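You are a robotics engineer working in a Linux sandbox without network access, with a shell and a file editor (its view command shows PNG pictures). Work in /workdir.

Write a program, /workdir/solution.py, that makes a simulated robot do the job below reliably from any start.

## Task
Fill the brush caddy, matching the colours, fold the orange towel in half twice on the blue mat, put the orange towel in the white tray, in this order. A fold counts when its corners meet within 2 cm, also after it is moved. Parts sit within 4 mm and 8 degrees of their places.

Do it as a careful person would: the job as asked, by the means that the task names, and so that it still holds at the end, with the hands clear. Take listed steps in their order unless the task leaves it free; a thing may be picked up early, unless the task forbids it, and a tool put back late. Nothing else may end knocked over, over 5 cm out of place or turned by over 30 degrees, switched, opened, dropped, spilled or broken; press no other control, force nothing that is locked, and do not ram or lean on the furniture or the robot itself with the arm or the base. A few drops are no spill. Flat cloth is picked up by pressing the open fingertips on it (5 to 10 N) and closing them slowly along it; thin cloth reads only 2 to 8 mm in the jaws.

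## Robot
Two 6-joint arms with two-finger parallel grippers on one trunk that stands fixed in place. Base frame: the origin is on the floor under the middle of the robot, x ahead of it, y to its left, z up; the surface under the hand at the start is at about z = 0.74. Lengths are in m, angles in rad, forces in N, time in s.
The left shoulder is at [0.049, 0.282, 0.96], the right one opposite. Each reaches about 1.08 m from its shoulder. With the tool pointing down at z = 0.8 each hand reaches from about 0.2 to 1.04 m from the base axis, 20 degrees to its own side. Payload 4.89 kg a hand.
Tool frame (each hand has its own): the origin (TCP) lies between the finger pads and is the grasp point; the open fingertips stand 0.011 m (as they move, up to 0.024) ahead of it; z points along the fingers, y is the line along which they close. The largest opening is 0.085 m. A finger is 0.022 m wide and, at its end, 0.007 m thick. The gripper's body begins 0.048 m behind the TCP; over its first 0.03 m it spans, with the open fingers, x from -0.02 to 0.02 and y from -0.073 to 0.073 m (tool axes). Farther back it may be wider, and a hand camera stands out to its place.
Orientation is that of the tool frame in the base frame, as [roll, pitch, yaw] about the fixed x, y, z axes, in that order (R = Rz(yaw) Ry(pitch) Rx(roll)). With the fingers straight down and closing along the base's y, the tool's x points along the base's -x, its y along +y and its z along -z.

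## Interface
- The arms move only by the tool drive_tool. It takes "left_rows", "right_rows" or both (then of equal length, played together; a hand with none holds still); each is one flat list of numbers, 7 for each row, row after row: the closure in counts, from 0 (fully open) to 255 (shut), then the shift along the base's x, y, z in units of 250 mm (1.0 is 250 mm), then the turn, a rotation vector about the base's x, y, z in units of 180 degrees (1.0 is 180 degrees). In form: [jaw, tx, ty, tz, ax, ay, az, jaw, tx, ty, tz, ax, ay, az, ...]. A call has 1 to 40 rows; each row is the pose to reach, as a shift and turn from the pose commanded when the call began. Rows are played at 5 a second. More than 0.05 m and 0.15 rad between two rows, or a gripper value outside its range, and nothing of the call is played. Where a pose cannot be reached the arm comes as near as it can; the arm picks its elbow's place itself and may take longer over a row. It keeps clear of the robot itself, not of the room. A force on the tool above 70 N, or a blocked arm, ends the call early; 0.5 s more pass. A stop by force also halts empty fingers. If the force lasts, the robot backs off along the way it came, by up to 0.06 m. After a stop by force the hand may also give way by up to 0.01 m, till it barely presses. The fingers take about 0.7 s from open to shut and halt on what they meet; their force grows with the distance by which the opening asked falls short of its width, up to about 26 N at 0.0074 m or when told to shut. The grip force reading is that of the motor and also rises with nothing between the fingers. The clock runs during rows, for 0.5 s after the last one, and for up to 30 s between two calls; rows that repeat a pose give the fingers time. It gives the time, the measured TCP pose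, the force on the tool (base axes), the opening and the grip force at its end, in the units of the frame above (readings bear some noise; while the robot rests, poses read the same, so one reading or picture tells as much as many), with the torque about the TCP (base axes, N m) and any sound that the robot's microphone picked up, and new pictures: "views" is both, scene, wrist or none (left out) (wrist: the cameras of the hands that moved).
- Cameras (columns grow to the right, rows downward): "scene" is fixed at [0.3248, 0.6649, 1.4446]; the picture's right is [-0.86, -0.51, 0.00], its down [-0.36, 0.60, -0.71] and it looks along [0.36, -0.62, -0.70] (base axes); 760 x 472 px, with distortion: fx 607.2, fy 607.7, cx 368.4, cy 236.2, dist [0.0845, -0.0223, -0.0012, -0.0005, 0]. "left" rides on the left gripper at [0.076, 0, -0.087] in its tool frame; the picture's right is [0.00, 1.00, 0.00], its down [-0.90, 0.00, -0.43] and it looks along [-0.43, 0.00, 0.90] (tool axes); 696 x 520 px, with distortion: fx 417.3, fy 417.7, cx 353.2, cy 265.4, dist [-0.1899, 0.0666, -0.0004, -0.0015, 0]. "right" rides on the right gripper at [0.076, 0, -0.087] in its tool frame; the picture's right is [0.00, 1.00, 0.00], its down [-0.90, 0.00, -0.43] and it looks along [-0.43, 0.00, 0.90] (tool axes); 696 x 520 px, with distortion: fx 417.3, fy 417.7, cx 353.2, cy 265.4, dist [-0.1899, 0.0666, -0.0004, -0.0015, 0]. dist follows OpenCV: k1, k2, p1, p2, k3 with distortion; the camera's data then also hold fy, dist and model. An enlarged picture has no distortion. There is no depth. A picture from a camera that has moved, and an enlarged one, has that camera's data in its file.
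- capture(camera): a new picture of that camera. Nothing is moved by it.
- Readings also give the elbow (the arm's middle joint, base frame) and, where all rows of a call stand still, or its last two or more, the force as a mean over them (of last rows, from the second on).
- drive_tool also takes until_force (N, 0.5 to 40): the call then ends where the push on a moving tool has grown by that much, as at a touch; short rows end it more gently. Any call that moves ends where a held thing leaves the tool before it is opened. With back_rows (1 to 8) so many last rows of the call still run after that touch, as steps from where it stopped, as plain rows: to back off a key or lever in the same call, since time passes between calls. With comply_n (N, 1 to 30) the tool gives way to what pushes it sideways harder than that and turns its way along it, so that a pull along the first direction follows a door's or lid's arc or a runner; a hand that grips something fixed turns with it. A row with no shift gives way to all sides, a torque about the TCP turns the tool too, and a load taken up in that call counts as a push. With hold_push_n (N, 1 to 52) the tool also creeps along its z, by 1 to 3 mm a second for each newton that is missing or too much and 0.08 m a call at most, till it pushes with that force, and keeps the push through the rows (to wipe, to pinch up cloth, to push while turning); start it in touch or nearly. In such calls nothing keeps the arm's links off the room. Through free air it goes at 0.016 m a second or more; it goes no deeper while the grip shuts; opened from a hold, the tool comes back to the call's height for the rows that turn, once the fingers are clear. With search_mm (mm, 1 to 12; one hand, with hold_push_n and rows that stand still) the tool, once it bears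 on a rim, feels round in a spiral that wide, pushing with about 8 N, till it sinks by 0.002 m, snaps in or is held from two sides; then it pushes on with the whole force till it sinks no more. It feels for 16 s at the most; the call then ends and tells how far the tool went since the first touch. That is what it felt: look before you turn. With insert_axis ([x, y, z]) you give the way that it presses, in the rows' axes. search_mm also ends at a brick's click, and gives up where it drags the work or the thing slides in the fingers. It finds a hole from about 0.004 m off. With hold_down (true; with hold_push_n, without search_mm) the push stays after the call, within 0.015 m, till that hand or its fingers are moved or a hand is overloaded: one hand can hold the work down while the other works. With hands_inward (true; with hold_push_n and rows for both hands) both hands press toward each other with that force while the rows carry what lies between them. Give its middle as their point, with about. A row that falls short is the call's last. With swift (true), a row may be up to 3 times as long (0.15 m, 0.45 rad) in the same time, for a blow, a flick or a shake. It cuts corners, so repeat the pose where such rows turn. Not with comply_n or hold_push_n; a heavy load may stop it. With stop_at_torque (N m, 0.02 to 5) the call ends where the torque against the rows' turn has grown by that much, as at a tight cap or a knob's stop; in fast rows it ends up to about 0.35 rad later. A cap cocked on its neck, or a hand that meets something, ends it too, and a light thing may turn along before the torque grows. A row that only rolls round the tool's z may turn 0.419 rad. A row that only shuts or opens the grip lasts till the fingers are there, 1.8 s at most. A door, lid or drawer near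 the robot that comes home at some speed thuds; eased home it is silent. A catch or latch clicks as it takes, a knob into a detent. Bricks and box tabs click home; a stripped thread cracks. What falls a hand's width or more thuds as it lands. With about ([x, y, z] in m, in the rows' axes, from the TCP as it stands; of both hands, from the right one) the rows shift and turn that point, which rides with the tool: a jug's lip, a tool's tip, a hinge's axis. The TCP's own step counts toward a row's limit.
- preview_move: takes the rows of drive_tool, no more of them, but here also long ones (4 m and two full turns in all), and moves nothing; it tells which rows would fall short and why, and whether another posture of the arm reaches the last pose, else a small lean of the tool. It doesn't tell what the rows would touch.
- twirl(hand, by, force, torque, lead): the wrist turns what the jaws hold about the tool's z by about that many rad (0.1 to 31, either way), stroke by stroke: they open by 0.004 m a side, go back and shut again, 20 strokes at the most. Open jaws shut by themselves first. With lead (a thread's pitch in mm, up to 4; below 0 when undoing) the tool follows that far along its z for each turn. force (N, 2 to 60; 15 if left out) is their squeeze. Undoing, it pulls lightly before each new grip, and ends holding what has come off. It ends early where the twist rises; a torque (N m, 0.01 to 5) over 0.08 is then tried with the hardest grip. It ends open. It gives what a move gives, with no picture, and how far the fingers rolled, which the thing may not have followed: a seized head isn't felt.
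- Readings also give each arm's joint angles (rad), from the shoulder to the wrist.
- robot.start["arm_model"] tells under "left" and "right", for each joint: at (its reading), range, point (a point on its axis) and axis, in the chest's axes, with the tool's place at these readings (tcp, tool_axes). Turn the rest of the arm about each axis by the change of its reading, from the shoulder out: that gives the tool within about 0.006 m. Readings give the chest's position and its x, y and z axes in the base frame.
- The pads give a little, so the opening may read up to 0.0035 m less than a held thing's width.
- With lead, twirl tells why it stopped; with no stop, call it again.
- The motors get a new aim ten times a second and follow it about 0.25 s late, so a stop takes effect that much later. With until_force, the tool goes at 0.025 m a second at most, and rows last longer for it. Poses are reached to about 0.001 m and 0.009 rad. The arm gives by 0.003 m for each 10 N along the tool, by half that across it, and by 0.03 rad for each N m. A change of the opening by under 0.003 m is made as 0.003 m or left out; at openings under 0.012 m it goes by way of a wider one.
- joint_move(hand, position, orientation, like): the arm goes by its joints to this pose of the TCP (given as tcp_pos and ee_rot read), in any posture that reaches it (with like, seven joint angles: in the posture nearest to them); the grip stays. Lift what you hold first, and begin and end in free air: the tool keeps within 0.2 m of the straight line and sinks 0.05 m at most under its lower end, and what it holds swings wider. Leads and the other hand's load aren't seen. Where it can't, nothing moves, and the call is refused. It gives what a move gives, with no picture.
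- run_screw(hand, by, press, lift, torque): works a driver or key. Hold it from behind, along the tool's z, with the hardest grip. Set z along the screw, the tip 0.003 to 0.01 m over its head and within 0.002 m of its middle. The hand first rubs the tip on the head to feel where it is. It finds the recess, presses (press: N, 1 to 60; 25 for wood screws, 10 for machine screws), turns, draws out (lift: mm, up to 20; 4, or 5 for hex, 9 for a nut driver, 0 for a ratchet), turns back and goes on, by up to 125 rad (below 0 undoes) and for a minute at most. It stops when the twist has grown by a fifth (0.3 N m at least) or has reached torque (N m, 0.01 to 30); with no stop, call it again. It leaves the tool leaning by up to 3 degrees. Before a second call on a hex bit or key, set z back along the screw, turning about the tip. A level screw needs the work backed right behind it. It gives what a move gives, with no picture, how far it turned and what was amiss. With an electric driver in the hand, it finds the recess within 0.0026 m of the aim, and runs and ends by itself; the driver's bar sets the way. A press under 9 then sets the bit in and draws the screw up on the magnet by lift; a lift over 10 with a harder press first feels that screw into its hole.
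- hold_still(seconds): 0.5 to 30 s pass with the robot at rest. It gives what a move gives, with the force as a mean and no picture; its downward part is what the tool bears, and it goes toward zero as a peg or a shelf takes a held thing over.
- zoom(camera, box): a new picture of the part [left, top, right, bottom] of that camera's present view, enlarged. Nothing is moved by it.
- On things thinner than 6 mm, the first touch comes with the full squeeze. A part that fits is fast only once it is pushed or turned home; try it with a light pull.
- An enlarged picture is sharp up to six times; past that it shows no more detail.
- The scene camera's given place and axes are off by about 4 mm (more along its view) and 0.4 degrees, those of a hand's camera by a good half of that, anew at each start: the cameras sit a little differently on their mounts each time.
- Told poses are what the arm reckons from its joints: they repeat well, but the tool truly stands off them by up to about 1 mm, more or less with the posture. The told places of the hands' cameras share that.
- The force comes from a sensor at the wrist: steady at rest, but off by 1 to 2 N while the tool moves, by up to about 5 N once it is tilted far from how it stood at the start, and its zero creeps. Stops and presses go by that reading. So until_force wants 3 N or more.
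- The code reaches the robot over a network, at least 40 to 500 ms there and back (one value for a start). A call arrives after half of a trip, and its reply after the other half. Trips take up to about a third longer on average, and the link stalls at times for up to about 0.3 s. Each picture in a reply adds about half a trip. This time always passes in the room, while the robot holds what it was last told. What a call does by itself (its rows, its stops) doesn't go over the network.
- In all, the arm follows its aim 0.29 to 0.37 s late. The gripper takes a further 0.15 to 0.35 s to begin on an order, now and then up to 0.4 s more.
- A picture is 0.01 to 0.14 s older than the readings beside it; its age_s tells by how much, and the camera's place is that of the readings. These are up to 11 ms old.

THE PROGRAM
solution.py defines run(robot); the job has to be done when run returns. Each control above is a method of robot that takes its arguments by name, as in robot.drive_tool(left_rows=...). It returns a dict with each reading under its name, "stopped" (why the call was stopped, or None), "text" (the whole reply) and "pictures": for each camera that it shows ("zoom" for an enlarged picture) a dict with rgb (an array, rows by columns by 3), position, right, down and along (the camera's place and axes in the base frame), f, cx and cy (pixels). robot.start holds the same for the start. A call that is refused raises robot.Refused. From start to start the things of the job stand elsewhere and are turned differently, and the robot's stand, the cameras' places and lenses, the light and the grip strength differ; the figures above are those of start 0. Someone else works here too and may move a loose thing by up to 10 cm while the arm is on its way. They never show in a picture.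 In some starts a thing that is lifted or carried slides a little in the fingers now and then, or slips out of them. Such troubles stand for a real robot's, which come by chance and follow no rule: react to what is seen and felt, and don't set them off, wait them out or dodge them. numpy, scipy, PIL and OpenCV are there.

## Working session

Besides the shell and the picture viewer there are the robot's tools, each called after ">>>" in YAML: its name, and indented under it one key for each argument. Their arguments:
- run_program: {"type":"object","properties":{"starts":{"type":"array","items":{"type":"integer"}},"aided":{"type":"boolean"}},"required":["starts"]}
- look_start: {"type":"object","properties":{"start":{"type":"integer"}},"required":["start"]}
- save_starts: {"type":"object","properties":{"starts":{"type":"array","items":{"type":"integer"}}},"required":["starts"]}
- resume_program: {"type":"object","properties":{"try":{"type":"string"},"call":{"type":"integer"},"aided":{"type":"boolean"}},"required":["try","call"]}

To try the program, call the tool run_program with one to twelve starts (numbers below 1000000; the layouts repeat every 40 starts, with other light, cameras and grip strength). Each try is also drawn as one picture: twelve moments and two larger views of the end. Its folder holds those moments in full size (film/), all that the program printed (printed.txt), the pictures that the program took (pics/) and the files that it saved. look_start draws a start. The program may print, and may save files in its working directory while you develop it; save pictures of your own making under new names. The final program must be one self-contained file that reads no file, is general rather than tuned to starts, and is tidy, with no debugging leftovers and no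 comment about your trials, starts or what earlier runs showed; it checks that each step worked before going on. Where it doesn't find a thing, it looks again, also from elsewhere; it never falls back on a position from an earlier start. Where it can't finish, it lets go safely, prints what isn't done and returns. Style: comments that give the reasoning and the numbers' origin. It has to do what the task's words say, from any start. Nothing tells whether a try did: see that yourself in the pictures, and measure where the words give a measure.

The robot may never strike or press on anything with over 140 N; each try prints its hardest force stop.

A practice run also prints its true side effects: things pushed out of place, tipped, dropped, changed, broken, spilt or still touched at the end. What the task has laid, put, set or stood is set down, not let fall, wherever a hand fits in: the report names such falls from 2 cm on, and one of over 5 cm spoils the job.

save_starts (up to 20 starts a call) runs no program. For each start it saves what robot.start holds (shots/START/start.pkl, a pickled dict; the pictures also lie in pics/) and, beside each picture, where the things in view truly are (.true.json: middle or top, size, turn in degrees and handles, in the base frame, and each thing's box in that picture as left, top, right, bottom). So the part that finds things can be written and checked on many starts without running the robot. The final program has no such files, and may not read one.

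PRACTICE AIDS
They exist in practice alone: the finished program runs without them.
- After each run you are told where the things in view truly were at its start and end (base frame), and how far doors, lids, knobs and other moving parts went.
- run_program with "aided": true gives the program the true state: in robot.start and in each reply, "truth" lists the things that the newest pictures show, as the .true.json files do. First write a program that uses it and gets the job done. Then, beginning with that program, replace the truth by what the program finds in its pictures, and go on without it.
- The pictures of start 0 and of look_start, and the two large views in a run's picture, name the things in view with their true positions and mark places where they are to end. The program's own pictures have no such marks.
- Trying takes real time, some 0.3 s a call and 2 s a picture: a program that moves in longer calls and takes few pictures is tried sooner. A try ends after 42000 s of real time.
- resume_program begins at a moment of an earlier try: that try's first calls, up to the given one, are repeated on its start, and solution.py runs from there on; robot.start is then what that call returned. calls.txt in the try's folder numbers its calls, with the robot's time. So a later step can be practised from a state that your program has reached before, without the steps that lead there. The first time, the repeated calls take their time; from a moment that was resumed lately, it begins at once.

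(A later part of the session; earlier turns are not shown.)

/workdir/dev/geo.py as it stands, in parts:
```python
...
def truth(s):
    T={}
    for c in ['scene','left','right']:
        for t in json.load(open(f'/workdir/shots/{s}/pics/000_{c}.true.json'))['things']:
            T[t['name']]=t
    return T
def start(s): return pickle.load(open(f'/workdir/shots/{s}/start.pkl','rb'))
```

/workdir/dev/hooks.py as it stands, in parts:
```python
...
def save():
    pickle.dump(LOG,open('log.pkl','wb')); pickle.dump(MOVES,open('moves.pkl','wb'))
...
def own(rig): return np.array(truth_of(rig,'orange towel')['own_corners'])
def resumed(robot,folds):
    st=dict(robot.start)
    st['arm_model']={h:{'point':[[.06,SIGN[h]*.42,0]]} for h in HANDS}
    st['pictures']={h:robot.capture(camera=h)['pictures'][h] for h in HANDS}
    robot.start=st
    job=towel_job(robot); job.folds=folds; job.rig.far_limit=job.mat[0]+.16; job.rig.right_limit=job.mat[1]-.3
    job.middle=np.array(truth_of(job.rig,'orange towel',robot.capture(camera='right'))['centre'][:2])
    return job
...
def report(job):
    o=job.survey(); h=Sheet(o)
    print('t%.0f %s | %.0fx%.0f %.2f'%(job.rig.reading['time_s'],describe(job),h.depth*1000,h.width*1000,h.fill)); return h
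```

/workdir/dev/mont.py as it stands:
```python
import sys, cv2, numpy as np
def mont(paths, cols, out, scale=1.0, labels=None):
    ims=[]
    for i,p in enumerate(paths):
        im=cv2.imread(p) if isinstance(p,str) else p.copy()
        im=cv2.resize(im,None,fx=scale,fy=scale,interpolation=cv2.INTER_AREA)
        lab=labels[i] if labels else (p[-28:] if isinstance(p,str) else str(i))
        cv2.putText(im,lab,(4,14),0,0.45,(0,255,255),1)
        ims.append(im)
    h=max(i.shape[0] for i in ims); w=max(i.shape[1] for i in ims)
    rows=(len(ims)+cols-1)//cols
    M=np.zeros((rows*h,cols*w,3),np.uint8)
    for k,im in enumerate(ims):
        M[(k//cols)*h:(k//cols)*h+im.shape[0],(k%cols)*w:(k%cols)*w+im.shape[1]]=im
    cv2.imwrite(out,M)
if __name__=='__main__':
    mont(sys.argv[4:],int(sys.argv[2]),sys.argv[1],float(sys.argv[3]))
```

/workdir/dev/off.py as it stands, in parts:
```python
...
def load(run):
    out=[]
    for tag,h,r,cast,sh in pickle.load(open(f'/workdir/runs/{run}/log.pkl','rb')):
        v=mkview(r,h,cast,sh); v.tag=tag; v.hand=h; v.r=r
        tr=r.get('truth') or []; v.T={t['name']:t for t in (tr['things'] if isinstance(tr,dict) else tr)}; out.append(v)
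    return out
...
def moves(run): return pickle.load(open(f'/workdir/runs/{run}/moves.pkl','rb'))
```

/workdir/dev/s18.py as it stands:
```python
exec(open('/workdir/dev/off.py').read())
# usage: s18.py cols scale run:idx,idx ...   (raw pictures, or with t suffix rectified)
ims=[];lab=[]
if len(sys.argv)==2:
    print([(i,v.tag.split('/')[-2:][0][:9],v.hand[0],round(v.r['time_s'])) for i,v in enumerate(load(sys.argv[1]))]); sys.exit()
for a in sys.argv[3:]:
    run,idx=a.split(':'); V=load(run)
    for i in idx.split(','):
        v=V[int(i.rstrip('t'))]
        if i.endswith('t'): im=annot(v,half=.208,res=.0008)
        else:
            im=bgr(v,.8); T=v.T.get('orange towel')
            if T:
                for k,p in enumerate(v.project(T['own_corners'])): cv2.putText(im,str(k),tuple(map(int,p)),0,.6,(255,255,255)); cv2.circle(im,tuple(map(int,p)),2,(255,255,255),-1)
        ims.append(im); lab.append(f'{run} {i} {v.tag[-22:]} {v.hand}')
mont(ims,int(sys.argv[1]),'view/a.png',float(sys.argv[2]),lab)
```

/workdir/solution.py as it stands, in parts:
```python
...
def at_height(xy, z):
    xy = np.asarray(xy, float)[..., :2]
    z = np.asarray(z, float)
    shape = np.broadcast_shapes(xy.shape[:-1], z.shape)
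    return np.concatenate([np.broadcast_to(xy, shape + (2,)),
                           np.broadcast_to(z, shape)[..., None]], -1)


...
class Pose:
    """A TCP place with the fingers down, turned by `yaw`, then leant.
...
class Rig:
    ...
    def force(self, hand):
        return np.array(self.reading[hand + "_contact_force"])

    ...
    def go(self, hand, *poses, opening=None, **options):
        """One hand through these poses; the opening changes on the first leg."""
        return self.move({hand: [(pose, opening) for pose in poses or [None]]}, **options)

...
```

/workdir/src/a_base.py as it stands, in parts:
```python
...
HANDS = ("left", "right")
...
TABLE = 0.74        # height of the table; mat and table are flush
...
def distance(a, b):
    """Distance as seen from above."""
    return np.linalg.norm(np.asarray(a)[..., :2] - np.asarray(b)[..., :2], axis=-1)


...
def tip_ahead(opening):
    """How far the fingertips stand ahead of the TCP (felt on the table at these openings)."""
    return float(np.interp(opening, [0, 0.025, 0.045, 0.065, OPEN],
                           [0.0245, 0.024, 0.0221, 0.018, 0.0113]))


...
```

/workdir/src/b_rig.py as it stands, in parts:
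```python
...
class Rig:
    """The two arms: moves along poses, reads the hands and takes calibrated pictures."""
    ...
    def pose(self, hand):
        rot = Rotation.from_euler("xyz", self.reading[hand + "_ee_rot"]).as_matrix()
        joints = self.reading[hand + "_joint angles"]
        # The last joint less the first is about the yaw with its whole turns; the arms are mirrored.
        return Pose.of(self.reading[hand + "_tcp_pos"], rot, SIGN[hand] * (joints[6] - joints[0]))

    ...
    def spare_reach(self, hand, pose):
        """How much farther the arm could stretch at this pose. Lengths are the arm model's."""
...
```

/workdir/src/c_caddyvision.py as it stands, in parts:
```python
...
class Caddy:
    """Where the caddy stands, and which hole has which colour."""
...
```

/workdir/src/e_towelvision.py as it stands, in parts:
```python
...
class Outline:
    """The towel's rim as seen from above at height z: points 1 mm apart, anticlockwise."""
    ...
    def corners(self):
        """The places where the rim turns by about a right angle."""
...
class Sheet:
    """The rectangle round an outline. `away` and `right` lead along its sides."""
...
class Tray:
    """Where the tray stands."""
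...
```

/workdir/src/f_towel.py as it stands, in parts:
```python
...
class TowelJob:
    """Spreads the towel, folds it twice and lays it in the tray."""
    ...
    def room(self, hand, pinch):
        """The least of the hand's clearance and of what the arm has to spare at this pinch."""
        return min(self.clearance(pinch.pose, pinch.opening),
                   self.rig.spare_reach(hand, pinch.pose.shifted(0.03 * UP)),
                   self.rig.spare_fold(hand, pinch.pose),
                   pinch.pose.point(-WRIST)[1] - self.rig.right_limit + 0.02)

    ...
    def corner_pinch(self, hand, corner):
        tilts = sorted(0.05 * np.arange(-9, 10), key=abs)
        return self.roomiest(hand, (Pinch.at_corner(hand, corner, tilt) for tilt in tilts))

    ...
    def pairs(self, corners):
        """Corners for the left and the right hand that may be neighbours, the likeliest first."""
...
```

>>> run_program:
  starts: [0,18,11,21]
  aided: true

```text
start 0: the program ran to its end; ended at 257 s after 117 calls; force stops 0; side effects: none; picture: runs/034_start0/film.png
truly, at the start (base frame, m): brush caddy middle [0.693, 0.152, 0.758], turned 3.0 degrees; red dauber brush middle [0.499, 0.161, 0.784], turned 125.0 degrees; green dauber brush middle [0.873, 0.312, 0.784], turned -97.0 degrees; yellow dauber brush middle [0.555, 0.241, 0.784], turned -149.0 degrees; black dauber brush middle [0.947, 0.185, 0.784], turned 174.0 degrees; teal bottle middle [0.586, 0.385, 0.79], turned -17.0 degrees; purple bottle middle [0.56, 0.183, 0.79], turned -91.0 degrees; orange towel middle [0.736, -0.112, 0.759], its own corners [[0.68, -0.013, 0.743], [0.654, -0.122, 0.743], [0.731, -0.257, 0.743], [0.727, -0.036, 0.777]], 31% lying open;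 blue mat top [0.695, -0.08, 0.74], turned 90.0 degrees; tray top [0.655, -0.43, 0.744], turned -90.0 degrees; white tray middle [0.655, -0.43, 0.755], turned -90.0 degrees
truly, at the end (base frame, m): brush caddy middle [0.693, 0.152, 0.758], turned 3.0 degrees; red dauber brush middle [0.499, 0.161, 0.784], turned 125.0 degrees; green dauber brush middle [0.873, 0.312, 0.784], turned -97.0 degrees; yellow dauber brush middle [0.555, 0.241, 0.784], turned -149.0 degrees; black dauber brush middle [0.947, 0.185, 0.784], turned 174.0 degrees; teal bottle middle [0.586, 0.385, 0.79], turned -17.0 degrees; purple bottle middle [0.56, 0.183, 0.79], turned -91.0 degrees; orange towel middle [0.656, -0.423, 0.757], its own corners [[0.577, -0.366, 0.765], [0.57, -0.358, 0.76], [0.579, -0.35, 0.747], [0.594, -0.365, 0.747]], 27% lying open; blue mat top [0.695, -0.08, 0.74], turned 90.0 degrees; tray top [0.655, -0.43, 0.744], turned -90.0 degrees; white tray middle [0.655, -0.43, 0.755], turned -90.0 degrees
t9 open 0.31 | 158x244 0.75
spread ['1', '2'] left t64 open 1.0 | 316x316 0.96
spread ['1', '2'] left t114 open 0.98 | 320x317 0.96
spread ['1', '2'] left t164 open 0.99 | 310x325 0.96
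t203 f1 [-12. -13.] [ 0. -4.] | 160x325 0.95
t225 f2 [[10, -1], [1, -11], [-7, 4], [-6, 8]] max 20 | 152x165 0.94
t257 f2 [[-3, -6], [-10, 2], [-1, 10], [14, -5]] max 25 | 166x161 0.91
DONE

start 18: the program ran to its end; ended at 325 s after 134 calls; force stops 0; side effects: none; picture: runs/034_start18/film.png
truly, at the start (base frame, m): brush caddy middle [0.551, 0.066, 0.758], turned -11.0 degrees; red dauber brush middle [0.253, 0.104, 0.784], turned -151.0 degrees; green dauber brush middle [0.349, -0.036, 0.784], turned 87.0 degrees; yellow dauber brush middle [0.509, -0.052, 0.784], turned 176.0 degrees; black dauber brush middle [0.273, 0.017, 0.784], turned 76.0 degrees; teal bottle middle [0.288, -0.065, 0.79], turned 22.0 degrees; purple bottle middle [0.392, 0.109, 0.79], turned 157.0 degrees; orange towel middle [0.511, -0.35, 0.761], its own corners [[0.439, -0.264, 0.743], [0.442, -0.385, 0.743], [0.545, -0.486, 0.743], [0.47, -0.297, 0.789]], 27% lying open; blue mat top [0.445, -0.33, 0.74], turned 90.0 degrees; tray top [0.405, -0.68, 0.744], turned -90.0 degrees; white tray middle [0.405, -0.68, 0.755], turned -90.0 degrees
truly, at the end (base frame, m): brush caddy middle [0.551, 0.066, 0.758], turned -11.0 degrees; red dauber brush middle [0.253, 0.104, 0.784], turned -151.0 degrees; green dauber brush middle [0.349, -0.036, 0.784], turned 87.0 degrees; yellow dauber brush middle [0.509, -0.052, 0.784], turned 176.0 degrees; black dauber brush middle [0.273, 0.017, 0.784], turned 76.0 degrees; teal bottle middle [0.288, -0.065, 0.79], turned 22.0 degrees; purple bottle middle [0.392, 0.109, 0.79], turned 157.0 degrees; orange towel middle [0.407, -0.67, 0.757], its own corners [[0.322, -0.594, 0.752], [0.326, -0.594, 0.747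], [0.358, -0.616, 0.749], [0.331, -0.614, 0.764]], 29% lying open; tray top [0.405, -0.68, 0.744], turned -90.0 degrees; white tray middle [0.405, -0.68, 0.755], turned -90.0 degrees
t11 open 0.27 | 231x152 0.74
spread ['1', '2'] left t72 open 1.0 | 317x316 0.97
spread ['1', '2'] left t132 open 1.0 | 317x318 0.98
drag 2 t164 open 0.68 | 320x273 0.75
spread ['0', '1'] left t227 open 1.0 | 318x317 0.98
t262 f1 [-2. -7.] [-17. -13.] | 159x324 0.92
t289 f2 [[-6, -7], [-5, -2], [0, 5], [11, 3]] max 20 | 156x167 0.92
t325 f2 [[-12, 10], [-8, 10], [24, -12], [-3, -10]] max 42 | 167x174 0.90
limit

start 11: the program ran to its end; ended at 301 s after 135 calls; force stops 0; side effects: none; picture: runs/034_start11/film.png
truly, at the start (base frame, m): brush caddy middle [0.644, -0.057, 0.758], turned -92.0 degrees; red dauber brush middle [0.762, -0.047, 0.784], turned -76.0 degrees; green dauber brush middle [0.549, -0.017, 0.784], turned 162.0 degrees; yellow dauber brush middle [0.483, -0.036, 0.784], turned 123.0 degrees; black dauber brush middle [0.425, 0.015, 0.784], turned -81.0 degrees; teal bottle middle [0.48, -0.108, 0.79], turned 13.0 degrees; purple bottle middle [0.411, -0.113, 0.79], turned 130.0 degrees; orange towel middle [0.657, -0.364, 0.761], its own corners [[0.581, -0.29, 0.743], [0.593, -0.407, 0.743], [0.685, -0.491, 0.744], [0.615, -0.305, 0.784]], 27% lying open; blue mat top [0.595, -0.38, 0.74], turned 90.0 degrees; tray top [0.555, -0.73, 0.744], turned -90.0 degrees; white tray middle [0.555, -0.73, 0.755], turned -90.0 degrees
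truly, at the end (base frame, m): brush caddy middle [0.644, -0.057, 0.758], turned -92.0 degrees; red dauber brush middle [0.762, -0.047, 0.784], turned -76.0 degrees; green dauber brush middle [0.549, -0.017, 0.784], turned 162.0 degrees; yellow dauber brush middle [0.483, -0.036, 0.784], turned 123.0 degrees; black dauber brush middle [0.425, 0.015, 0.784], turned -81.0 degrees; teal bottle middle [0.48, -0.108, 0.79], turned 13.0 degrees; purple bottle middle [0.411, -0.113, 0.79], turned 130.0 degrees; orange towel middle [0.53, -0.47, 0.753], its own corners [[0.453, -0.547, 0.755], [0.458, -0.545, 0.75], [0.468, -0.544, 0.743], [0.463, -0.536, 0.764]], 26% lying open; blue mat top [0.595, -0.38, 0.74], turned 90.0 degrees; tray top [0.555, -0.73, 0.744], turned -90.0 degrees; white tray middle [0.555, -0.73, 0.755], turned -90.0 degrees
t10 open 0.27 | 153x222 0.76
drag 1 t44 open 0.41 | 311x202 0.63
spread ['1', '2'] left t99 open 0.97 | 314x321 0.94
spread ['1', '2'] left t154 open 1.0 | 319x317 0.98
drag 2 t184 open 0.69 | 320x285 0.73
spread ['0', '1'] left t242 open 1.0 | 315x322 0.97
t276 f1 [-3. -4.] [-5. -7.] | 153x330 0.94
t300 f2 [[-8, -4], [-3, -2], [8, -1], [3, 7]] max 15 | 155x163 0.94
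limit

start 21: the program ran to its end; ended at 304 s after 156 calls; force stops 0; side effects: none; picture: runs/034_start21/film.png
truly, at the start (base frame, m): brush caddy middle [0.779, 0.148, 0.758], turned 103.0 degrees; red dauber brush middle [0.706, 0.307, 0.784], turned -38.0 degrees; green dauber brush middle [0.575, 0.182, 0.784], turned 166.0 degrees; yellow dauber brush middle [0.718, 0.404, 0.784], turned -123.0 degrees; black dauber brush middle [0.581, 0.421, 0.784], turned 110.0 degrees; teal bottle middle [0.837, 0.325, 0.79], turned -163.0 degrees; purple bottle middle [0.652, 0.151, 0.79], turned 22.0 degrees; orange towel middle [0.832, -0.15, 0.76], its own corners [[0.763, -0.07, 0.743], [0.765, -0.19, 0.743], [0.846, -0.282, 0.743], [0.805, -0.067, 0.774]], 28% lying open; blue mat top [0.795, -0.08, 0.74], turned 90.0 degrees; tray top [0.755, -0.43, 0.744], turned -90.0 degrees; white tray middle [0.755, -0.43, 0.755], turned -90.0 degrees
truly, at the end (base frame, m): brush caddy middle [0.779, 0.148, 0.758], turned 103.0 degrees; red dauber brush middle [0.706, 0.307, 0.784], turned -38.0 degrees; green dauber brush middle [0.575, 0.182, 0.784], turned 166.0 degrees; yellow dauber brush middle [0.718, 0.404, 0.784], turned -123.0 degrees; black dauber brush middle [0.581, 0.421, 0.784], turned 110.0 degrees; teal bottle middle [0.837, 0.325, 0.79], turned -163.0 degrees; purple bottle middle [0.652, 0.151, 0.79], turned 22.0 degrees; orange towel middle [0.663, -0.224, 0.752], its own corners [[0.55, -0.045, 0.747], [0.673, -0.206, 0.748], [0.652, -0.224, 0.77], [0.831, -0.18, 0.744]], 50% lying open; blue mat top [0.795, -0.08, 0.74], turned 90.0 degrees; tray top [0.757, -0.436, 0.744], turned -89.0 degrees; white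 tray middle [0.757, -0.436, 0.755], turned -89.0 degrees
t9 open 0.28 | 152x224 0.78
drag 1 t37 open 0.42 | 209x312 0.61
spread ['1', '2'] left stopped in row 1 (left hand): the held thing left the tool; the commanded pose is now the measured one; looking again
t66 open 0.42 | 209x312 0.62
spread ['1', '2'] left t120 open 0.78 | 305x321 0.77
spread ['1?', '2'] left t175 open 0.78 | 306x322 0.78
spread ['1?', '2'] left t228 open 0.75 | 284x329 0.79
drag 2 t252 open 0.63 | 249x308 0.80
spread ['0', '2?'] right t304 open 0.5 | 312x257 0.61
limit
```

```bash
cd /workdir && for r in 0 18 11 21; do python3 dev/s18.py 034_start$r; done; cat > dev/s22.py <<'EOF'
exec(open('/workdir/dev/off.py').read())
for run in sys.argv[1:]:
    for i,v in enumerate(load(run)):
        if 'survey' in v.tag and v.T['orange towel']['lies_open']>.9:
            o=Outline(v,np.array(v.T['orange towel']['centre'][:2])); h=Sheet(o)
            print(run,i,[(((c.xy-h.centre)*1000).round().tolist(),np.round(c.lengths,3).tolist(),round(float(c.score),1)) for c in o.corners() if c.xy[0]<h.centre[0]])
EOF
python3 dev/s22.py 034_start0 034_start18 034_start11
```

```text
[(0, 'step', 'r', 4), (1, 'step', 'r', 4), (2, 'sv', 'r', 7), (3, 'survey', 'r', 7), (4, 'sv', 'r', 9), (5, 'survey', 'r', 9), (6, 'spread', 'l', 16), (7, 'aim', 'l', 16), (8, 'spread', 'r', 31), (9, 'aim', 'r', 31), (10, 'sv', 'r', 63), (11, 'survey', 'r', 63), (12, 'sv', 'r', 64), (13, 'survey', 'r', 64), (14, 'spread', 'l', 69), (15, 'aim', 'l', 69), (16, 'spread', 'r', 82), (17, 'aim', 'r', 82), (18, 'sv', 'r', 113), (19, 'survey', 'r', 113), (20, 'sv', 'r', 114), (21, 'survey', 'r', 114), (22, 'spread', 'l', 119), (23, 'aim', 'l', 119), (24, 'spread', 'r', 132), (25, 'aim', 'r', 132), (26, 'sv', 'r', 164), (27, 'survey', 'r', 164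), (28, 'fold_over', 'l', 167), (29, 'fold_over', 'r', 167), (30, 'lower_cor', 'l', 184), (31, 'lower_cor', 'l', 193), (32, 'lower_cor', 'r', 193), (33, 'sv', 'r', 203), (34, 'survey', 'r', 203), (35, 'fold_acro', 'r', 216), (36, 'sv', 'r', 225), (37, 'survey', 'r', 225), (38, 'step', 'r', 225), (39, 'sv', 'r', 257), (40, 'survey', 'r', 257), (41, 'step', 'r', 257)]
[(0, 'step', 'r', 4), (1, 'step', 'r', 4), (2, 'sv', 'r', 9), (3, 'survey', 'r', 9), (4, 'sv', 'r', 11), (5, 'survey', 'r', 11), (6, 'spread', 'l', 18), (7, 'aim', 'l', 18), (8, 'spread', 'r', 34), (9, 'aim', 'r', 34), (10, 'sv', 'r', 70), (11, 'survey', 'r', 70), (12, 'sv', 'r', 72), (13, 'survey', 'r', 72), (14, 'spread', 'l', 78), (15, 'aim', 'l', 78), (16, 'spread', 'r', 94), (17, 'aim', 'r', 94), (18, 'sv', 'r', 130), (19, 'survey', 'r', 130), (20, 'sv', 'r', 132), (21, 'survey', 'r', 132), (22, 'drag', 'r', 139), (23, 'aim', 'r', 139), (24, 'sv', 'r', 162), (25, 'survey', 'r', 162), (26, 'sv', 'r', 164), (27, 'survey', 'r', 164), (28, 'spread', 'l', 171), (29, 'aim', 'l', 171), (30, 'spread', 'r', 189), (31, 'aim', 'r', 189), (32, 'sv', 'r', 225), (33, 'survey', 'r', 225), (34, 'sv', 'r', 227), (35, 'survey', 'r', 227), (36, 'fold_over', 'l', 230), (37, 'fold_over', 'r', 230), (38, 'lower_cor', 'l', 250), (39, 'lower_cor', 'r', 250), (40, 'sv', 'r', 262), (41, 'survey', 'r', 262), (42, 'fold_acro', 'r', 277), (43, 'sv', 'r', 289), (44, 'survey', 'r', 289), (45, 'step', 'r', 289), (46, 'sv', 'r', 325), (47, 'survey', 'r', 325)]
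[(0, 'step', 'r', 4), (1, 'step', 'r', 4), (2, 'sv', 'r', 8), (3, 'survey', 'r', 8), (4, 'sv', 'r', 10), (5, 'survey', 'r', 10), (6, 'drag', 'r', 17), (7, 'aim', 'r', 17), (8, 'sv', 'r', 40), (9, 'survey', 'r', 40), (10, 'sv', 'r', 42), (11, 'survey', 'r', 42), (12, 'sv', 'r', 44), (13, 'survey', 'r', 44), (14, 'spread', 'l', 50), (15, 'aim', 'l', 50), (16, 'spread', 'r', 65), (17, 'aim', 'r', 65), (18, 'sv', 'r', 99), (19, 'survey', 'r', 99), (20, 'spread', 'l', 104), (21, 'aim', 'l', 104), (22, 'spread', 'r', 119), (23, 'aim', 'r', 119), (24, 'sv', 'r', 153), (25, 'survey', 'r', 153), (26, 'sv', 'r', 154), (27, 'survey', 'r', 154), (28, 'drag', 'r', 160), (29, 'aim', 'r', 160), (30, 'sv', 'r', 182), (31, 'survey', 'r', 182), (32, 'sv', 'r', 184), (33, 'survey', 'r', 184), (34, 'spread', 'l', 190), (35, 'aim', 'l', 190), (36, 'spread', 'r', 206), (37, 'aim', 'r', 206), (38, 'sv', 'r', 241), (39, 'survey', 'r', 241), (40, 'sv', 'r', 242), (41, 'survey', 'r', 242), (42, 'fold_over', 'l', 245), (43, 'fold_over', 'r', 245), (44, 'lower_cor', 'l', 264), (45, 'lower_cor', 'r', 264), (46, 'sv', 'r', 276), (47, 'survey', 'r', 276), (48, 'fold_acro', 'r', 289), (49, 'sv', 'r', 300), (50, 'survey', 'r', 300)]
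[(0, 'step', 'r', 4), (1, 'step', 'r', 4), (2, 'sv', 'r', 7), (3, 'survey', 'r', 7), (4, 'sv', 'r', 9), (5, 'survey', 'r', 9), (6, 'drag', 'r', 14), (7, 'aim', 'r', 14), (8, 'sv', 'r', 36), (9, 'survey', 'r', 36), (10, 'sv', 'r', 37), (11, 'survey', 'r', 37), (12, 'spread', 'l', 43), (13, 'aim', 'l', 43), (14, 'sv', 'r', 64), (15, 'survey', 'r', 64), (16, 'sv', 'r', 66), (17, 'survey', 'r', 66), (18, 'spread', 'l', 72), (19, 'aim', 'l', 72), (20, 'spread', 'r', 84), (21, 'aim', 'r', 84), (22, 'sv', 'r', 116), (23, 'survey', 'r', 116), (24, 'sv', 'r', 117), (25, 'survey', 'r', 117), (26, 'sv', 'r', 119), (27, 'survey', 'r', 119), (28, 'sv', 'r', 120), (29, 'survey', 'r', 120), (30, 'spread', 'l', 126), (31, 'aim', 'l', 126), (32, 'spread', 'r', 140), (33, 'aim', 'r', 140), (34, 'sv', 'r', 170), (35, 'survey', 'r', 170), (36, 'sv', 'r', 172), (37, 'survey', 'r', 172), (38, 'sv', 'r', 173), (39, 'survey', 'r', 173), (40, 'sv', 'r', 175), (41, 'survey', 'r', 175), (42, 'spread', 'l', 180), (43, 'aim', 'l', 180), (44, 'spread', 'r', 192), (45, 'aim', 'r', 192), (46, 'sv', 'r', 223), (47, 'survey', 'r', 223), (48, 'sv', 'r', 225), (49, 'survey', 'r', 225), (50, 'sv', 'r', 226), (51, 'survey', 'r', 226), (52, 'sv', 'r', 228), (53, 'survey', 'r', 228), (54, 'drag', 'r', 231), (55, 'aim', 'r', 231), (56, 'sv', 'r', 250), (57, 'survey', 'r', 250), (58, 'sv', 'r', 252), (59, 'survey', 'r', 252), (60, 'spread', 'r', 255), (61, 'aim', 'r', 255), (62, 'spread', 'l', 270), (63, 'aim', 'l', 270), (64, 'sv', 'r', 303), (65, 'survey', 'r', 303), (66, 'sv', 'r', 304), (67, 'survey', 'r', 304)]
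034_start0 10 [([-163.0, -145.0], [0.08, 0.074], 1.0), ([-141.0, 162.0], [0.049, 0.073], 1.0)]
034_start0 11 [([-163.0, -145.0], [0.08, 0.074], 1.0), ([-141.0, 162.0], [0.049, 0.073], 1.0)]
034_start0 12 [([-162.0, -145.0], [0.08, 0.075], 1.0), ([-140.0, 161.0], [0.048, 0.08], 1.0)]
034_start0 13 [([-162.0, -145.0], [0.08, 0.075], 1.0), ([-140.0, 161.0], [0.048, 0.08], 1.0)]
034_start0 18 [([-153.0, -163.0], [0.08, 0.056], 1.0), ([-157.0, 144.0], [0.042, 0.046], 1.0)]
034_start0 19 [([-153.0, -163.0], [0.08, 0.056], 1.0), ([-157.0, 144.0], [0.042, 0.046], 1.0)]
034_start0 20 [([-154.0, -164.0], [0.062, 0.08], 1.0), ([-157.0, 145.0], [0.044, 0.044], 1.0)]
034_start0 21 [([-154.0, -164.0], [0.062, 0.08], 1.0), ([-157.0, 145.0], [0.044, 0.044], 1.0)]
034_start0 26 [([-151.0, -160.0], [0.061, 0.08], 1.0), ([-155.0, 152.0], [0.04, 0.052], 1.0)]
034_start0 27 [([-151.0, -160.0], [0.061, 0.08], 1.0), ([-155.0, 152.0], [0.04, 0.052], 1.0)]
034_start18 10 [([-166.0, -147.0], [0.08, 0.055], 1.0), ([-147.0, 160.0], [0.045, 0.08], 1.0)]
034_start18 11 [([-166.0, -147.0], [0.08, 0.055], 1.0), ([-147.0, 160.0], [0.045, 0.08], 1.0)]
034_start18 12 [([-165.0, -147.0], [0.08, 0.055], 1.0), ([-147.0, 160.0], [0.047, 0.08], 1.0)]
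034_start18 13 [([-165.0, -147.0], [0.08, 0.055], 1.0), ([-147.0, 160.0], [0.047, 0.08], 1.0)]
034_start18 18 [([-154.0, -159.0], [0.08, 0.08], 1.0), ([-162.0, 149.0], [0.045, 0.08], 1.0)]
034_start18 19 [([-154.0, -159.0], [0.08, 0.08], 1.0), ([-162.0, 149.0], [0.045, 0.08], 1.0)]
034_start18 20 [([-154.0, -159.0], [0.08, 0.08], 1.0), ([-162.0, 149.0], [0.044, 0.08], 1.0)]
034_start18 21 [([-154.0, -159.0], [0.08, 0.08], 1.0), ([-162.0, 149.0], [0.044, 0.08], 1.0)]
034_start18 32 [([-160.0, -149.0], [0.055, 0.049], 1.0), ([-154.0, 161.0], [0.08, 0.08], 1.0)]
034_start18 33 [([-160.0, -149.0], [0.055, 0.049], 1.0), ([-154.0, 161.0], [0.08, 0.08], 1.0)]
034_start18 34 [([-161.0, -149.0], [0.056, 0.05], 1.0), ([-154.0, 161.0], [0.08, 0.08], 1.0)]
034_start18 35 [([-161.0, -149.0], [0.056, 0.05], 1.0), ([-154.0, 161.0], [0.08, 0.08], 1.0)]
034_start11 18 [([-150.0, -160.0], [0.078, 0.08], 1.0), ([-158.0, 151.0], [0.047, 0.055], 1.0)]
034_start11 19 [([-150.0, -160.0], [0.078, 0.08], 1.0), ([-158.0, 151.0], [0.047, 0.055], 1.0)]
034_start11 24 [([-156.0, -155.0], [0.08, 0.08], 1.0), ([-157.0, 154.0], [0.044, 0.051], 1.0)]
034_start11 25 [([-156.0, -155.0], [0.08, 0.08], 1.0), ([-157.0, 154.0], [0.044, 0.051], 1.0)]
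034_start11 26 [([-157.0, -156.0], [0.08, 0.08], 1.0), ([-158.0, 154.0], [0.046, 0.056], 1.0)]
034_start11 27 [([-157.0, -156.0], [0.08, 0.08], 1.0), ([-158.0, 154.0], [0.046, 0.056], 1.0)]
034_start11 38 [([-158.0, -145.0], [0.045, 0.046], 1.0), ([-151.0, 162.0], [0.051, 0.08], 1.0)]
034_start11 39 [([-158.0, -145.0], [0.045, 0.046], 1.0), ([-151.0, 162.0], [0.051, 0.08], 1.0)]
034_start11 40 [([-158.0, -146.0], [0.043, 0.053], 1.0), ([-151.0, 162.0], [0.049, 0.08], 1.0)]
034_start11 41 [([-158.0, -146.0], [0.043, 0.053], 1.0), ([-151.0, 162.0], [0.049, 0.08], 1.0)]
```

```bash
cd /workdir && python3 dev/s18.py 4 0.75 034_start0:12t,20t,26t,33t,36t,39t 034_start18:12t,20t,34t,40t,43t,46t
```

```text
(no output)
```

View /workdir/view/a.png

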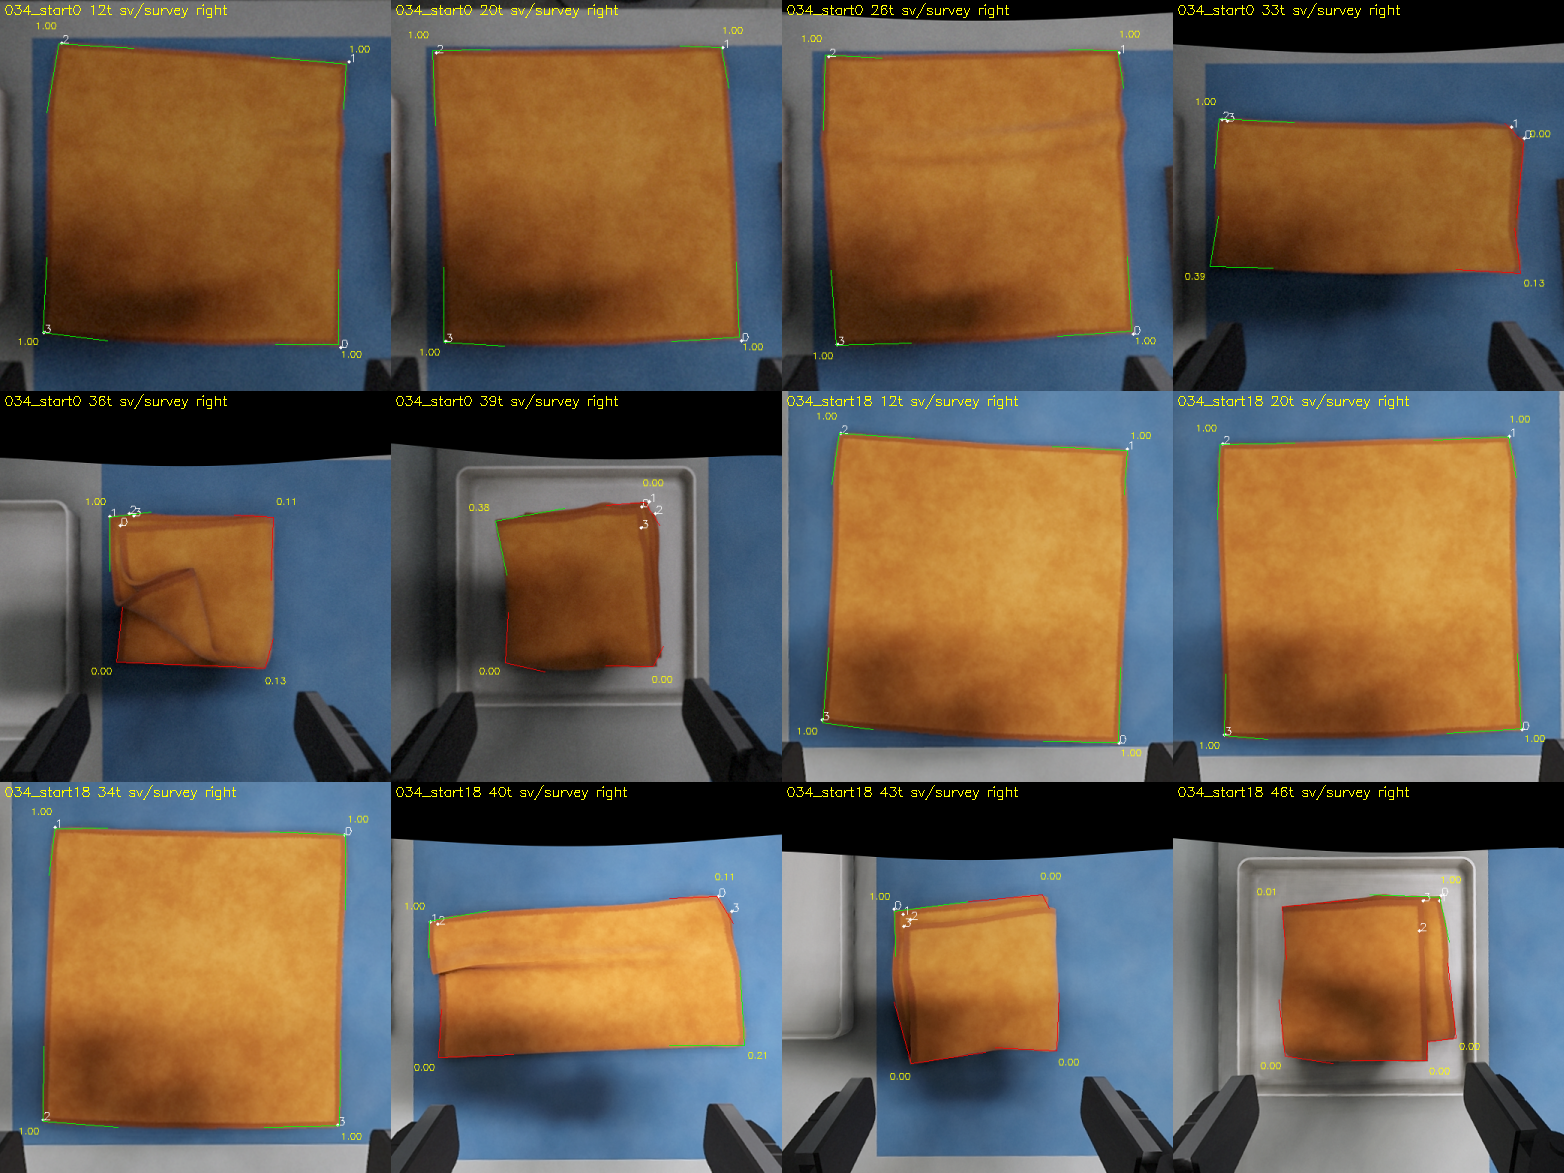

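```bash
cd /workdir && cat > dev/s23.py <<'EOF'
exec(open('/workdir/dev/off.py').read())
np.set_printoptions(precision=0,suppress=True)
# corners relative to fingertips (base axes) for moves with tag
for run in sys.argv[2:]:
    print('==',run)
    for i,(tag,goal,r) in enumerate(moves(run)):
        tr=r.get('truth') or []; T={t['name']:t for t in (tr['things'] if isinstance(tr,dict) else tr)}
        if 'orange towel' in T and any(k in tag for k in sys.argv[1].split(',')):
            h=list(goal)[-1]; rot=Rotation.from_euler('xyz',r[h+'_ee_rot']).as_matrix(); tip=np.array(r[h+'_tcp_pos'])+rot[:,2]*tip_ahead(r[h+'_grip_width'])
            oc=np.array(T['orange towel']['own_corners'])
            print(i,'%.0f'%r['time_s'],tag[-12:],(tip*1000).astype(int),'w%.1f'%(r[h+'_grip_width']*1000),'|',*((oc-[*tip[:2],TABLE])*1000).round().astype(int),'max %.0f'%(1000*distance(oc[:,None],oc[None]).max()))
EOF
python3 dev/s23.py carry 034_start0 034_start18
```

```text
== 034_start0
100 229 /carry/pinch [ 573 -250  773] w69.7 | [-12 -13  25] [-21 -23  25] [-29  -8   7] [-28  -4   3] max 20
101 231 /carry/pinch [ 573 -250  750] w69.7 | [-10 -14  24] [-19 -24  25] [-27  -8   7] [-27  -4   3] max 22
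102 232 /carry/pinch [ 573 -249  747] w71.1 | [ -8 -13  24] [-18 -24  25] [-27  -9   7] [-26  -5   3] max 21
103 235 /carry/pinch [ 584 -240  749] w11.2 | [ 1 -7 43] [-4 -9 35] [-12   5  14] [-13   7  10] max 20
104 236 /carry/pinch [ 582 -240  763] w9.5 | [ 1 -7 58] [-3 -9 49] [-11   5  29] [-13   7  25] max 20
105 239 step/carry [ 631 -190  971] w9.5 | [ -1 -10 265] [ -4 -10 256] [-11   5 236] [-13   7 232] max 21
106 243 step/carry [ 696 -467  972] w8.7 | [-12   3 265] [-10   6 256] [  5  13 235] [  8  13 231] max 22
107 247 step/carry [ 611 -392  765] w8.7 | [-13  -2  58] [-10   3  50] [ 5 13 30] [ 7 13 25] max 25
108 249 step/carry [ 608 -389  776] w39.5 | [-13   3  66] [-20  16  62] [-5 22 36] [-4 23 29] max 22
109 250 step/carry [ 600 -382  818] w39.5 | [-23  17  25] [-30  25  20] [-21  33   7] [-6 18  7] max 25
110 251 p/carry/rise [ 599 -382  878] w39.5 | [-23  17  25] [-30  25  20] [-21  33   7] [-6 18  7] max 25
== 034_start18
112 292 /carry/pinch [ 415 -494  772] w70.5 | [-21 -19  21] [-20 -14   7] [-15  -7   3] [-4 -9 21] max 20
113 295 /carry/pinch [ 415 -494  750] w70.5 | [-25 -19  21] [-23 -14   4] [-15  -7   3] [-6 -9 22] max 21
114 296 /carry/pinch [ 416 -494  747] w70.5 | [-24 -20  21] [-22 -15   4] [-15  -7   3] [-6 -8 23] max 22
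115 300 /carry/pinch [ 425 -484  748] w10.7 | [-9  0 27] [-9  3 10] [-8  3  8] [-5 -5 49] max 9
116 301 /carry/pinch [ 424 -484  764] w10.5 | [-8  0 43] [-9  3 26] [-8  3 24] [-5 -6 65] max 10
117 304 step/carry [ 466 -428  978] w10.0 | [-10  -1 256] [ -9   3 240] [ -9   3 237] [ -8  -9 278] max 12
118 309 step/carry [ 446 -718  976] w9.2 | [  1  14 253] [  5  11 236] [  5   9 232] [-11  13 274] max 16
119 313 step/carry [ 360 -639  764] w9.2 | [ 0 12 43] [ 5 11 26] [ 2 13 19] [-11   9  64] max 16
120 315 step/carry [ 356 -635  777] w40.5 | [-12  21  57] [-3 19 31] [ 5 17 19] [-5  3 69] max 19
121 317 step/carry [ 349 -628  817] w40.5 | [-27  35  12] [-23  35   7] [ 9 13  9] [-18  15  24] max 42
122 318 p/carry/rise [ 349 -628  879] w40.5 | [-27  35  12] [-23  35   7] [ 9 13  9] [-18  15  24] max 42
```

```bash
cd /workdir && cat > dev/s24.py <<'EOF'
exec(open('/workdir/dev/off.py').read())
# corners (mm) relative to first fold tips midpoint for moves with tag
for run in sys.argv[2:]:
    print('==',run); o=None
    for i,(tag,goal,r) in enumerate(moves(run)):
        tr=r.get('truth') or []; T={t['name']:t for t in (tr['things'] if isinstance(tr,dict) else tr)}
        if 'orange towel' in T and any(k in tag for k in sys.argv[1].split(',')) and (not tag.endswith('pinch')):
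            tips=[np.array(r[h+'_tcp_pos'])+Rotation.from_euler('xyz',r[h+'_ee_rot']).as_matrix()[:,2]*tip_ahead(r[h+'_grip_width']) for h in goal]
            oc=np.array(T['orange towel']['own_corners']); f=lambda p:((p-[0,0,TABLE])*1000).round().astype(int).tolist()
            print(i,tag[-10:],*map(f,tips),'|',*f(oc))
EOF
python3 dev/s24.py fold_over 034_start0 034_start18 034_start11 | tr -d ,
```

```text
== 034_start0
73 /fold_over [521 70 138] [525 -309 137] | [788 52 8] [488 39 3] [492 -272 3] [801 -263 3]
79 /fold_over [485 8 306] [485 -249 305] | [526 48 44] [484 8 308] [484 -248 309] [515 -263 31]
80 /fold_over [625 8 95] [625 -247 95] | [577 50 3] [625 9 98] [623 -248 98] [584 -260 3]
81 /fold_over [485 9 304] [485 -248 305] | [520 50 45] [485 8 307] [484 -248 309] [500 -259 28]
82 /fold_over [625 8 95] [625 -248 95] | [564 54 3] [625 9 98] [624 -249 99] [554 -262 3]
83 /fold_over [593 15 16] [582 -240 17] | [567 55 3] [593 16 19] [581 -241 21] [554 -262 3]
84 smooth_out [544 67 62] [530 -287 61] | [567 53 3] [555 40 3] [548 -269 8] [548 -265 3]
85 h_out/rise [545 67 139] [531 -287 140] | [567 53 3] [555 40 3] [548 -269 8] [548 -265 3]
== 034_start18
87 /fold_over [357 -149 137] [351 -525 137] | [323 -182 3] [315 -492 3] [629 -505 3] [634 -189 3]
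93 /fold_over [309 -207 305] [310 -463 305] | [309 -210 307] [309 -462 307] [309 -505 43] [357 -201 30]
94 /fold_over [450 -207 95] [449 -464 95] | [447 -207 97] [449 -464 96] [402 -511 7] [389 -196 5]
95 /fold_over [422 -233 16] [429 -488 16] | [420 -234 18] [429 -489 18] [402 -511 7] [390 -197 5]
96 smooth_out [371 -185 63] [402 -517 63] | [372 -210 3] [400 -518 6] [402 -511 3] [389 -197 5]
97 h_out/rise [371 -185 138] [402 -517 139] | [372 -210 3] [400 -518 6] [402 -511 3] [389 -197 5]
== 034_start11
100 /fold_over [431 -198 137] [424 -572 137] | [399 -231 6] [391 -538 8] [698 -557 3] [709 -244 4]
106 /fold_over [385 -257 306] [385 -513 306] | [383 -258 309] [383 -510 314] [388 -547 34] [422 -241 26]
107 /fold_over [525 -257 95] [525 -513 95] | [524 -257 99] [522 -514 103] [474 -554 9] [460 -239 5]
108 /fold_over [491 -276 16] [500 -533 16] | [489 -276 20] [497 -534 24] [472 -552 10] [461 -241 5]
109 smooth_out [439 -228 62] [473 -562 62] | [455 -248 7] [467 -558 12] [470 -554 3] [460 -241 3]
110 h_out/rise [439 -229 139] [473 -562 139] | [455 -248 7] [467 -558 12] [470 -554 3] [460 -241 3]
```

```bash
cd /workdir && cat > dev/x4.py <<'EOF'
def oc_(job):
    job.rig.go('right',rest=1,views='wrist'); return own(job.rig)
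def show(tag,a,b):
    o=np.argsort(a[:,2]); print(tag,*((b-a)[o,:2]*1000).round().astype(int).tolist())
def tug(job,xy,by,z,op=0.):
    rig=job.rig; a=own(rig)
    P=lambda xy,z: Pose(at_height(xy,TABLE+z),-.8,(0,0),tip_ahead(op))
    rig.go('right',P(xy,.05),opening=op,rest=1); rig.go('right',P(xy,z),speed=.03,rest=2); f=rig.force('right')[2]
    rig.go('right',P(xy+by,z),speed=.02,rest=2); rig.go('right',P(xy+by,.06),speed=.06,rest=1)
    show('z%.0f f%.1f by%s'%(z*1e3,f,(by*1e3).round()),a,own(rig))
def run(robot):
    job=resumed(robot,FOLDS); rig=job.rig
    try:
        h=report(job); a=own(rig); print(((a-a.mean(0)*[1,1,0]-[0,0,TABLE])[np.argsort(a[:,2])]*1e3).round().tolist())
        for z in (.021,.018,.014,.010):
            for by in ([.01,0],[0,.01],[-.01,0],[0,-.01]):
                a=own(rig); c=a[np.argmax(a[:,2]),:2]
                tug(job,c+[.028,.028],np.array(by),z)
        report(job)
    finally: save()
FOLDS=2
EOF
cat src/*.py dev/hooks.py dev/x4.py > solution.py; grep -n "" runs/034_start11/calls.txt | tail -4 | cut -c1-150
```

```text
132:132 295.5 s drive_tool
133:133 296.6 s drive_tool
134:134 297.7 s drive_tool
135:135 300.3 s drive_tool
```

>>> resume_program:
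  try: "034_start11"
  call: 135
  aided: true

```text
start 11: the program ran to its end; ended at 436 s after 72 calls; force stops 0; side effects: none; picture: runs/035_start11/film.png
truly, at the start (base frame, m): brush caddy middle [0.644, -0.057, 0.758], turned -92.0 degrees; red dauber brush middle [0.762, -0.047, 0.784], turned -76.0 degrees; green dauber brush middle [0.549, -0.017, 0.784], turned 162.0 degrees; yellow dauber brush middle [0.483, -0.036, 0.784], turned 123.0 degrees; black dauber brush middle [0.425, 0.015, 0.784], turned -81.0 degrees; teal bottle middle [0.48, -0.108, 0.79], turned 13.0 degrees; purple bottle middle [0.411, -0.113, 0.79], turned 130.0 degrees; orange towel middle [0.657, -0.364, 0.761], its own corners [[0.581, -0.29, 0.743], [0.593, -0.407, 0.743], [0.685, -0.491, 0.744], [0.615, -0.305, 0.784]], 27% lying open; blue mat top [0.595, -0.38, 0.74], turned 90.0 degrees; tray top [0.555, -0.73, 0.744], turned -90.0 degrees; white tray middle [0.555, -0.73, 0.755], turned -90.0 degrees
truly, at the end (base frame, m): brush caddy middle [0.644, -0.057, 0.758], turned -92.0 degrees; red dauber brush middle [0.762, -0.047, 0.784], turned -76.0 degrees; green dauber brush middle [0.549, -0.017, 0.784], turned 162.0 degrees; yellow dauber brush middle [0.483, -0.036, 0.784], turned 123.0 degrees; black dauber brush middle [0.425, 0.015, 0.784], turned -81.0 degrees; teal bottle middle [0.48, -0.108, 0.79], turned 13.0 degrees; purple bottle middle [0.411, -0.113, 0.79], turned 130.0 degrees; orange towel middle [0.519, -0.47, 0.753], its own corners [[0.44, -0.549, 0.756], [0.443, -0.547, 0.749], [0.46, -0.546, 0.743], [0.445, -0.535, 0.765]], 26% lying open; blue mat top [0.595, -0.38, 0.74], turned 90.0 degrees; tray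 top [0.555, -0.73, 0.744], turned -90.0 degrees; white tray middle [0.555, -0.73, 0.755], turned -90.0 degrees
t306 f2 [[-8, -4], [-3, -2], [8, -1], [3, 7]] max 15 | 154x164 0.94
[[8.0, -1.0, 3.0], [-3.0, -2.0, 10.0], [-8.0, -4.0, 15.0], [3.0, 7.0, 24.0]]
z21 f1.3 by[10.  0.] [0, 0] [-6, 2] [-4, 1] [-2, 0]
z21 f0.7 by[ 0. 10.] [0, 0] [0, 0] [0, 0] [-1, 1]
z21 f1.0 by[-10.   0.] [-1, 0] [-1, 0] [-1, 0] [-5, 1]
z21 f1.0 by[  0. -10.] [1, 0] [1, -1] [1, 0] [0, 0]
z18 f1.5 by[10.  0.] [9, -1] [9, -1] [9, -2] [10, -2]
z18 f1.8 by[ 0. 10.] [-2, 7] [-2, 8] [-2, 8] [-1, 9]
z18 f1.1 by[-10.   0.] [-10, 1] [-10, 1] [-11, 1] [-11, 1]
z18 f1.3 by[  0. -10.] [1, -9] [1, -9] [2, -9] [1, -9]
z14 f2.9 by[10.  0.] [9, 0] [9, -1] [9, -1] [9, -1]
z14 f3.4 by[ 0. 10.] [-2, 9] [-2, 9] [-2, 10] [-2, 9]
z14 f2.7 by[-10.   0.] [-11, 0] [-12, 0] [-12, 0] [-12, 1]
z14 f3.7 by[  0. -10.] [1, -9] [2, -10] [2, -10] [1, -10]
z10 f6.3 by[10.  0.] [8, -1] [8, -1] [8, -1] [8, -1]
z10 f7.5 by[ 0. 10.] [-3, 10] [-3, 10] [-3, 10] [-2, 10]
z10 f7.4 by[-10.   0.] [-10, 0] [-10, 1] [-11, 1] [-11, 2]
z10 f8.3 by[  0. -10.] [2, -9] [1, -10] [2, -10] [0, -10]
t435 f2 [[-7, -5], [-4, -3], [13, -2], [-2, 9]] max 20 | 156x163 0.95
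```

```bash
cd /workdir && python3 dev/s18.py 4 0.75 034_start21:4t,10t,18,20,28t,40t,52t,58t && cat > dev/s25.py <<'EOF'
exec(open('/workdir/dev/off.py').read())
class R:
    Refused=Exception
def fake(s,v):
    r=R(); r.start=start(s); rig=Rig(r); T=truth(s); mat=np.array(T['blue mat']['top'][:2]); c=T['brush caddy']
    rig.far_limit,rig.right_limit=mat[0]+.16,mat[1]-.3
    job=TowelJob(rig,mat,Caddy(c['centre'][:2],np.radians(c['yaw']))); job.tray=Tray(mat+[-.04,-.35],0); return job
if __name__=='__main__':
  for run,i in (('034_start21',4),('034_start11',4)):
    v=load(run)[i]; job=fake(int(run.split('start')[1]),v)
    o=Outline(v,np.array(v.T['orange towel']['centre'][:2])); pr=job.pairs(o.corners())[0]
    for h,c in zip(HANDS,pr):
        p=job.corner_pinch(h,c); print(h,c.xy,c.lengths,'in',p.inward,'lean',p.pose.lean,'room',job.room(h,p),job.rig.spare_reach(h,p.pose),'yaw',p.pose.yaw,job.line-job.mat[1])
EOF
python3 dev/s25.py
```

```text
left [ 0.7644 -0.1893] [np.float64(0.018000000000000002), np.float64(0.057)] in [ 0.7897 -0.6135] lean [-0.0832 -0.1886] room -0.014504032054264093 -0.012596491754930494 yaw 0.9103220318962197 -0.045
right [ 0.8445 -0.2812] [np.float64(0.048), np.float64(0.08)] in [0.2485 0.9686] lean [ 0.3999 -0.051 ] room 0.012193533295417378 0.21311480427528506 yaw -0.2511414906807232 -0.045
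left [ 0.5937 -0.4086] [np.float64(0.017), np.float64(0.062)] in [ 0.8575 -0.5145] lean [-0.1887 -0.4116] room -0.024774976708839214 -0.024114173264944028 yaw 1.0303344538753398 -0.0050000000000000044
right [ 0.6844 -0.4903] [np.float64(0.047), np.float64(0.064)] in [0.1424 0.9898] lean [0.0071 0.0495] room 0.1 0.29937928250339485 yaw -0.14291731834238286 -0.0050000000000000044
```

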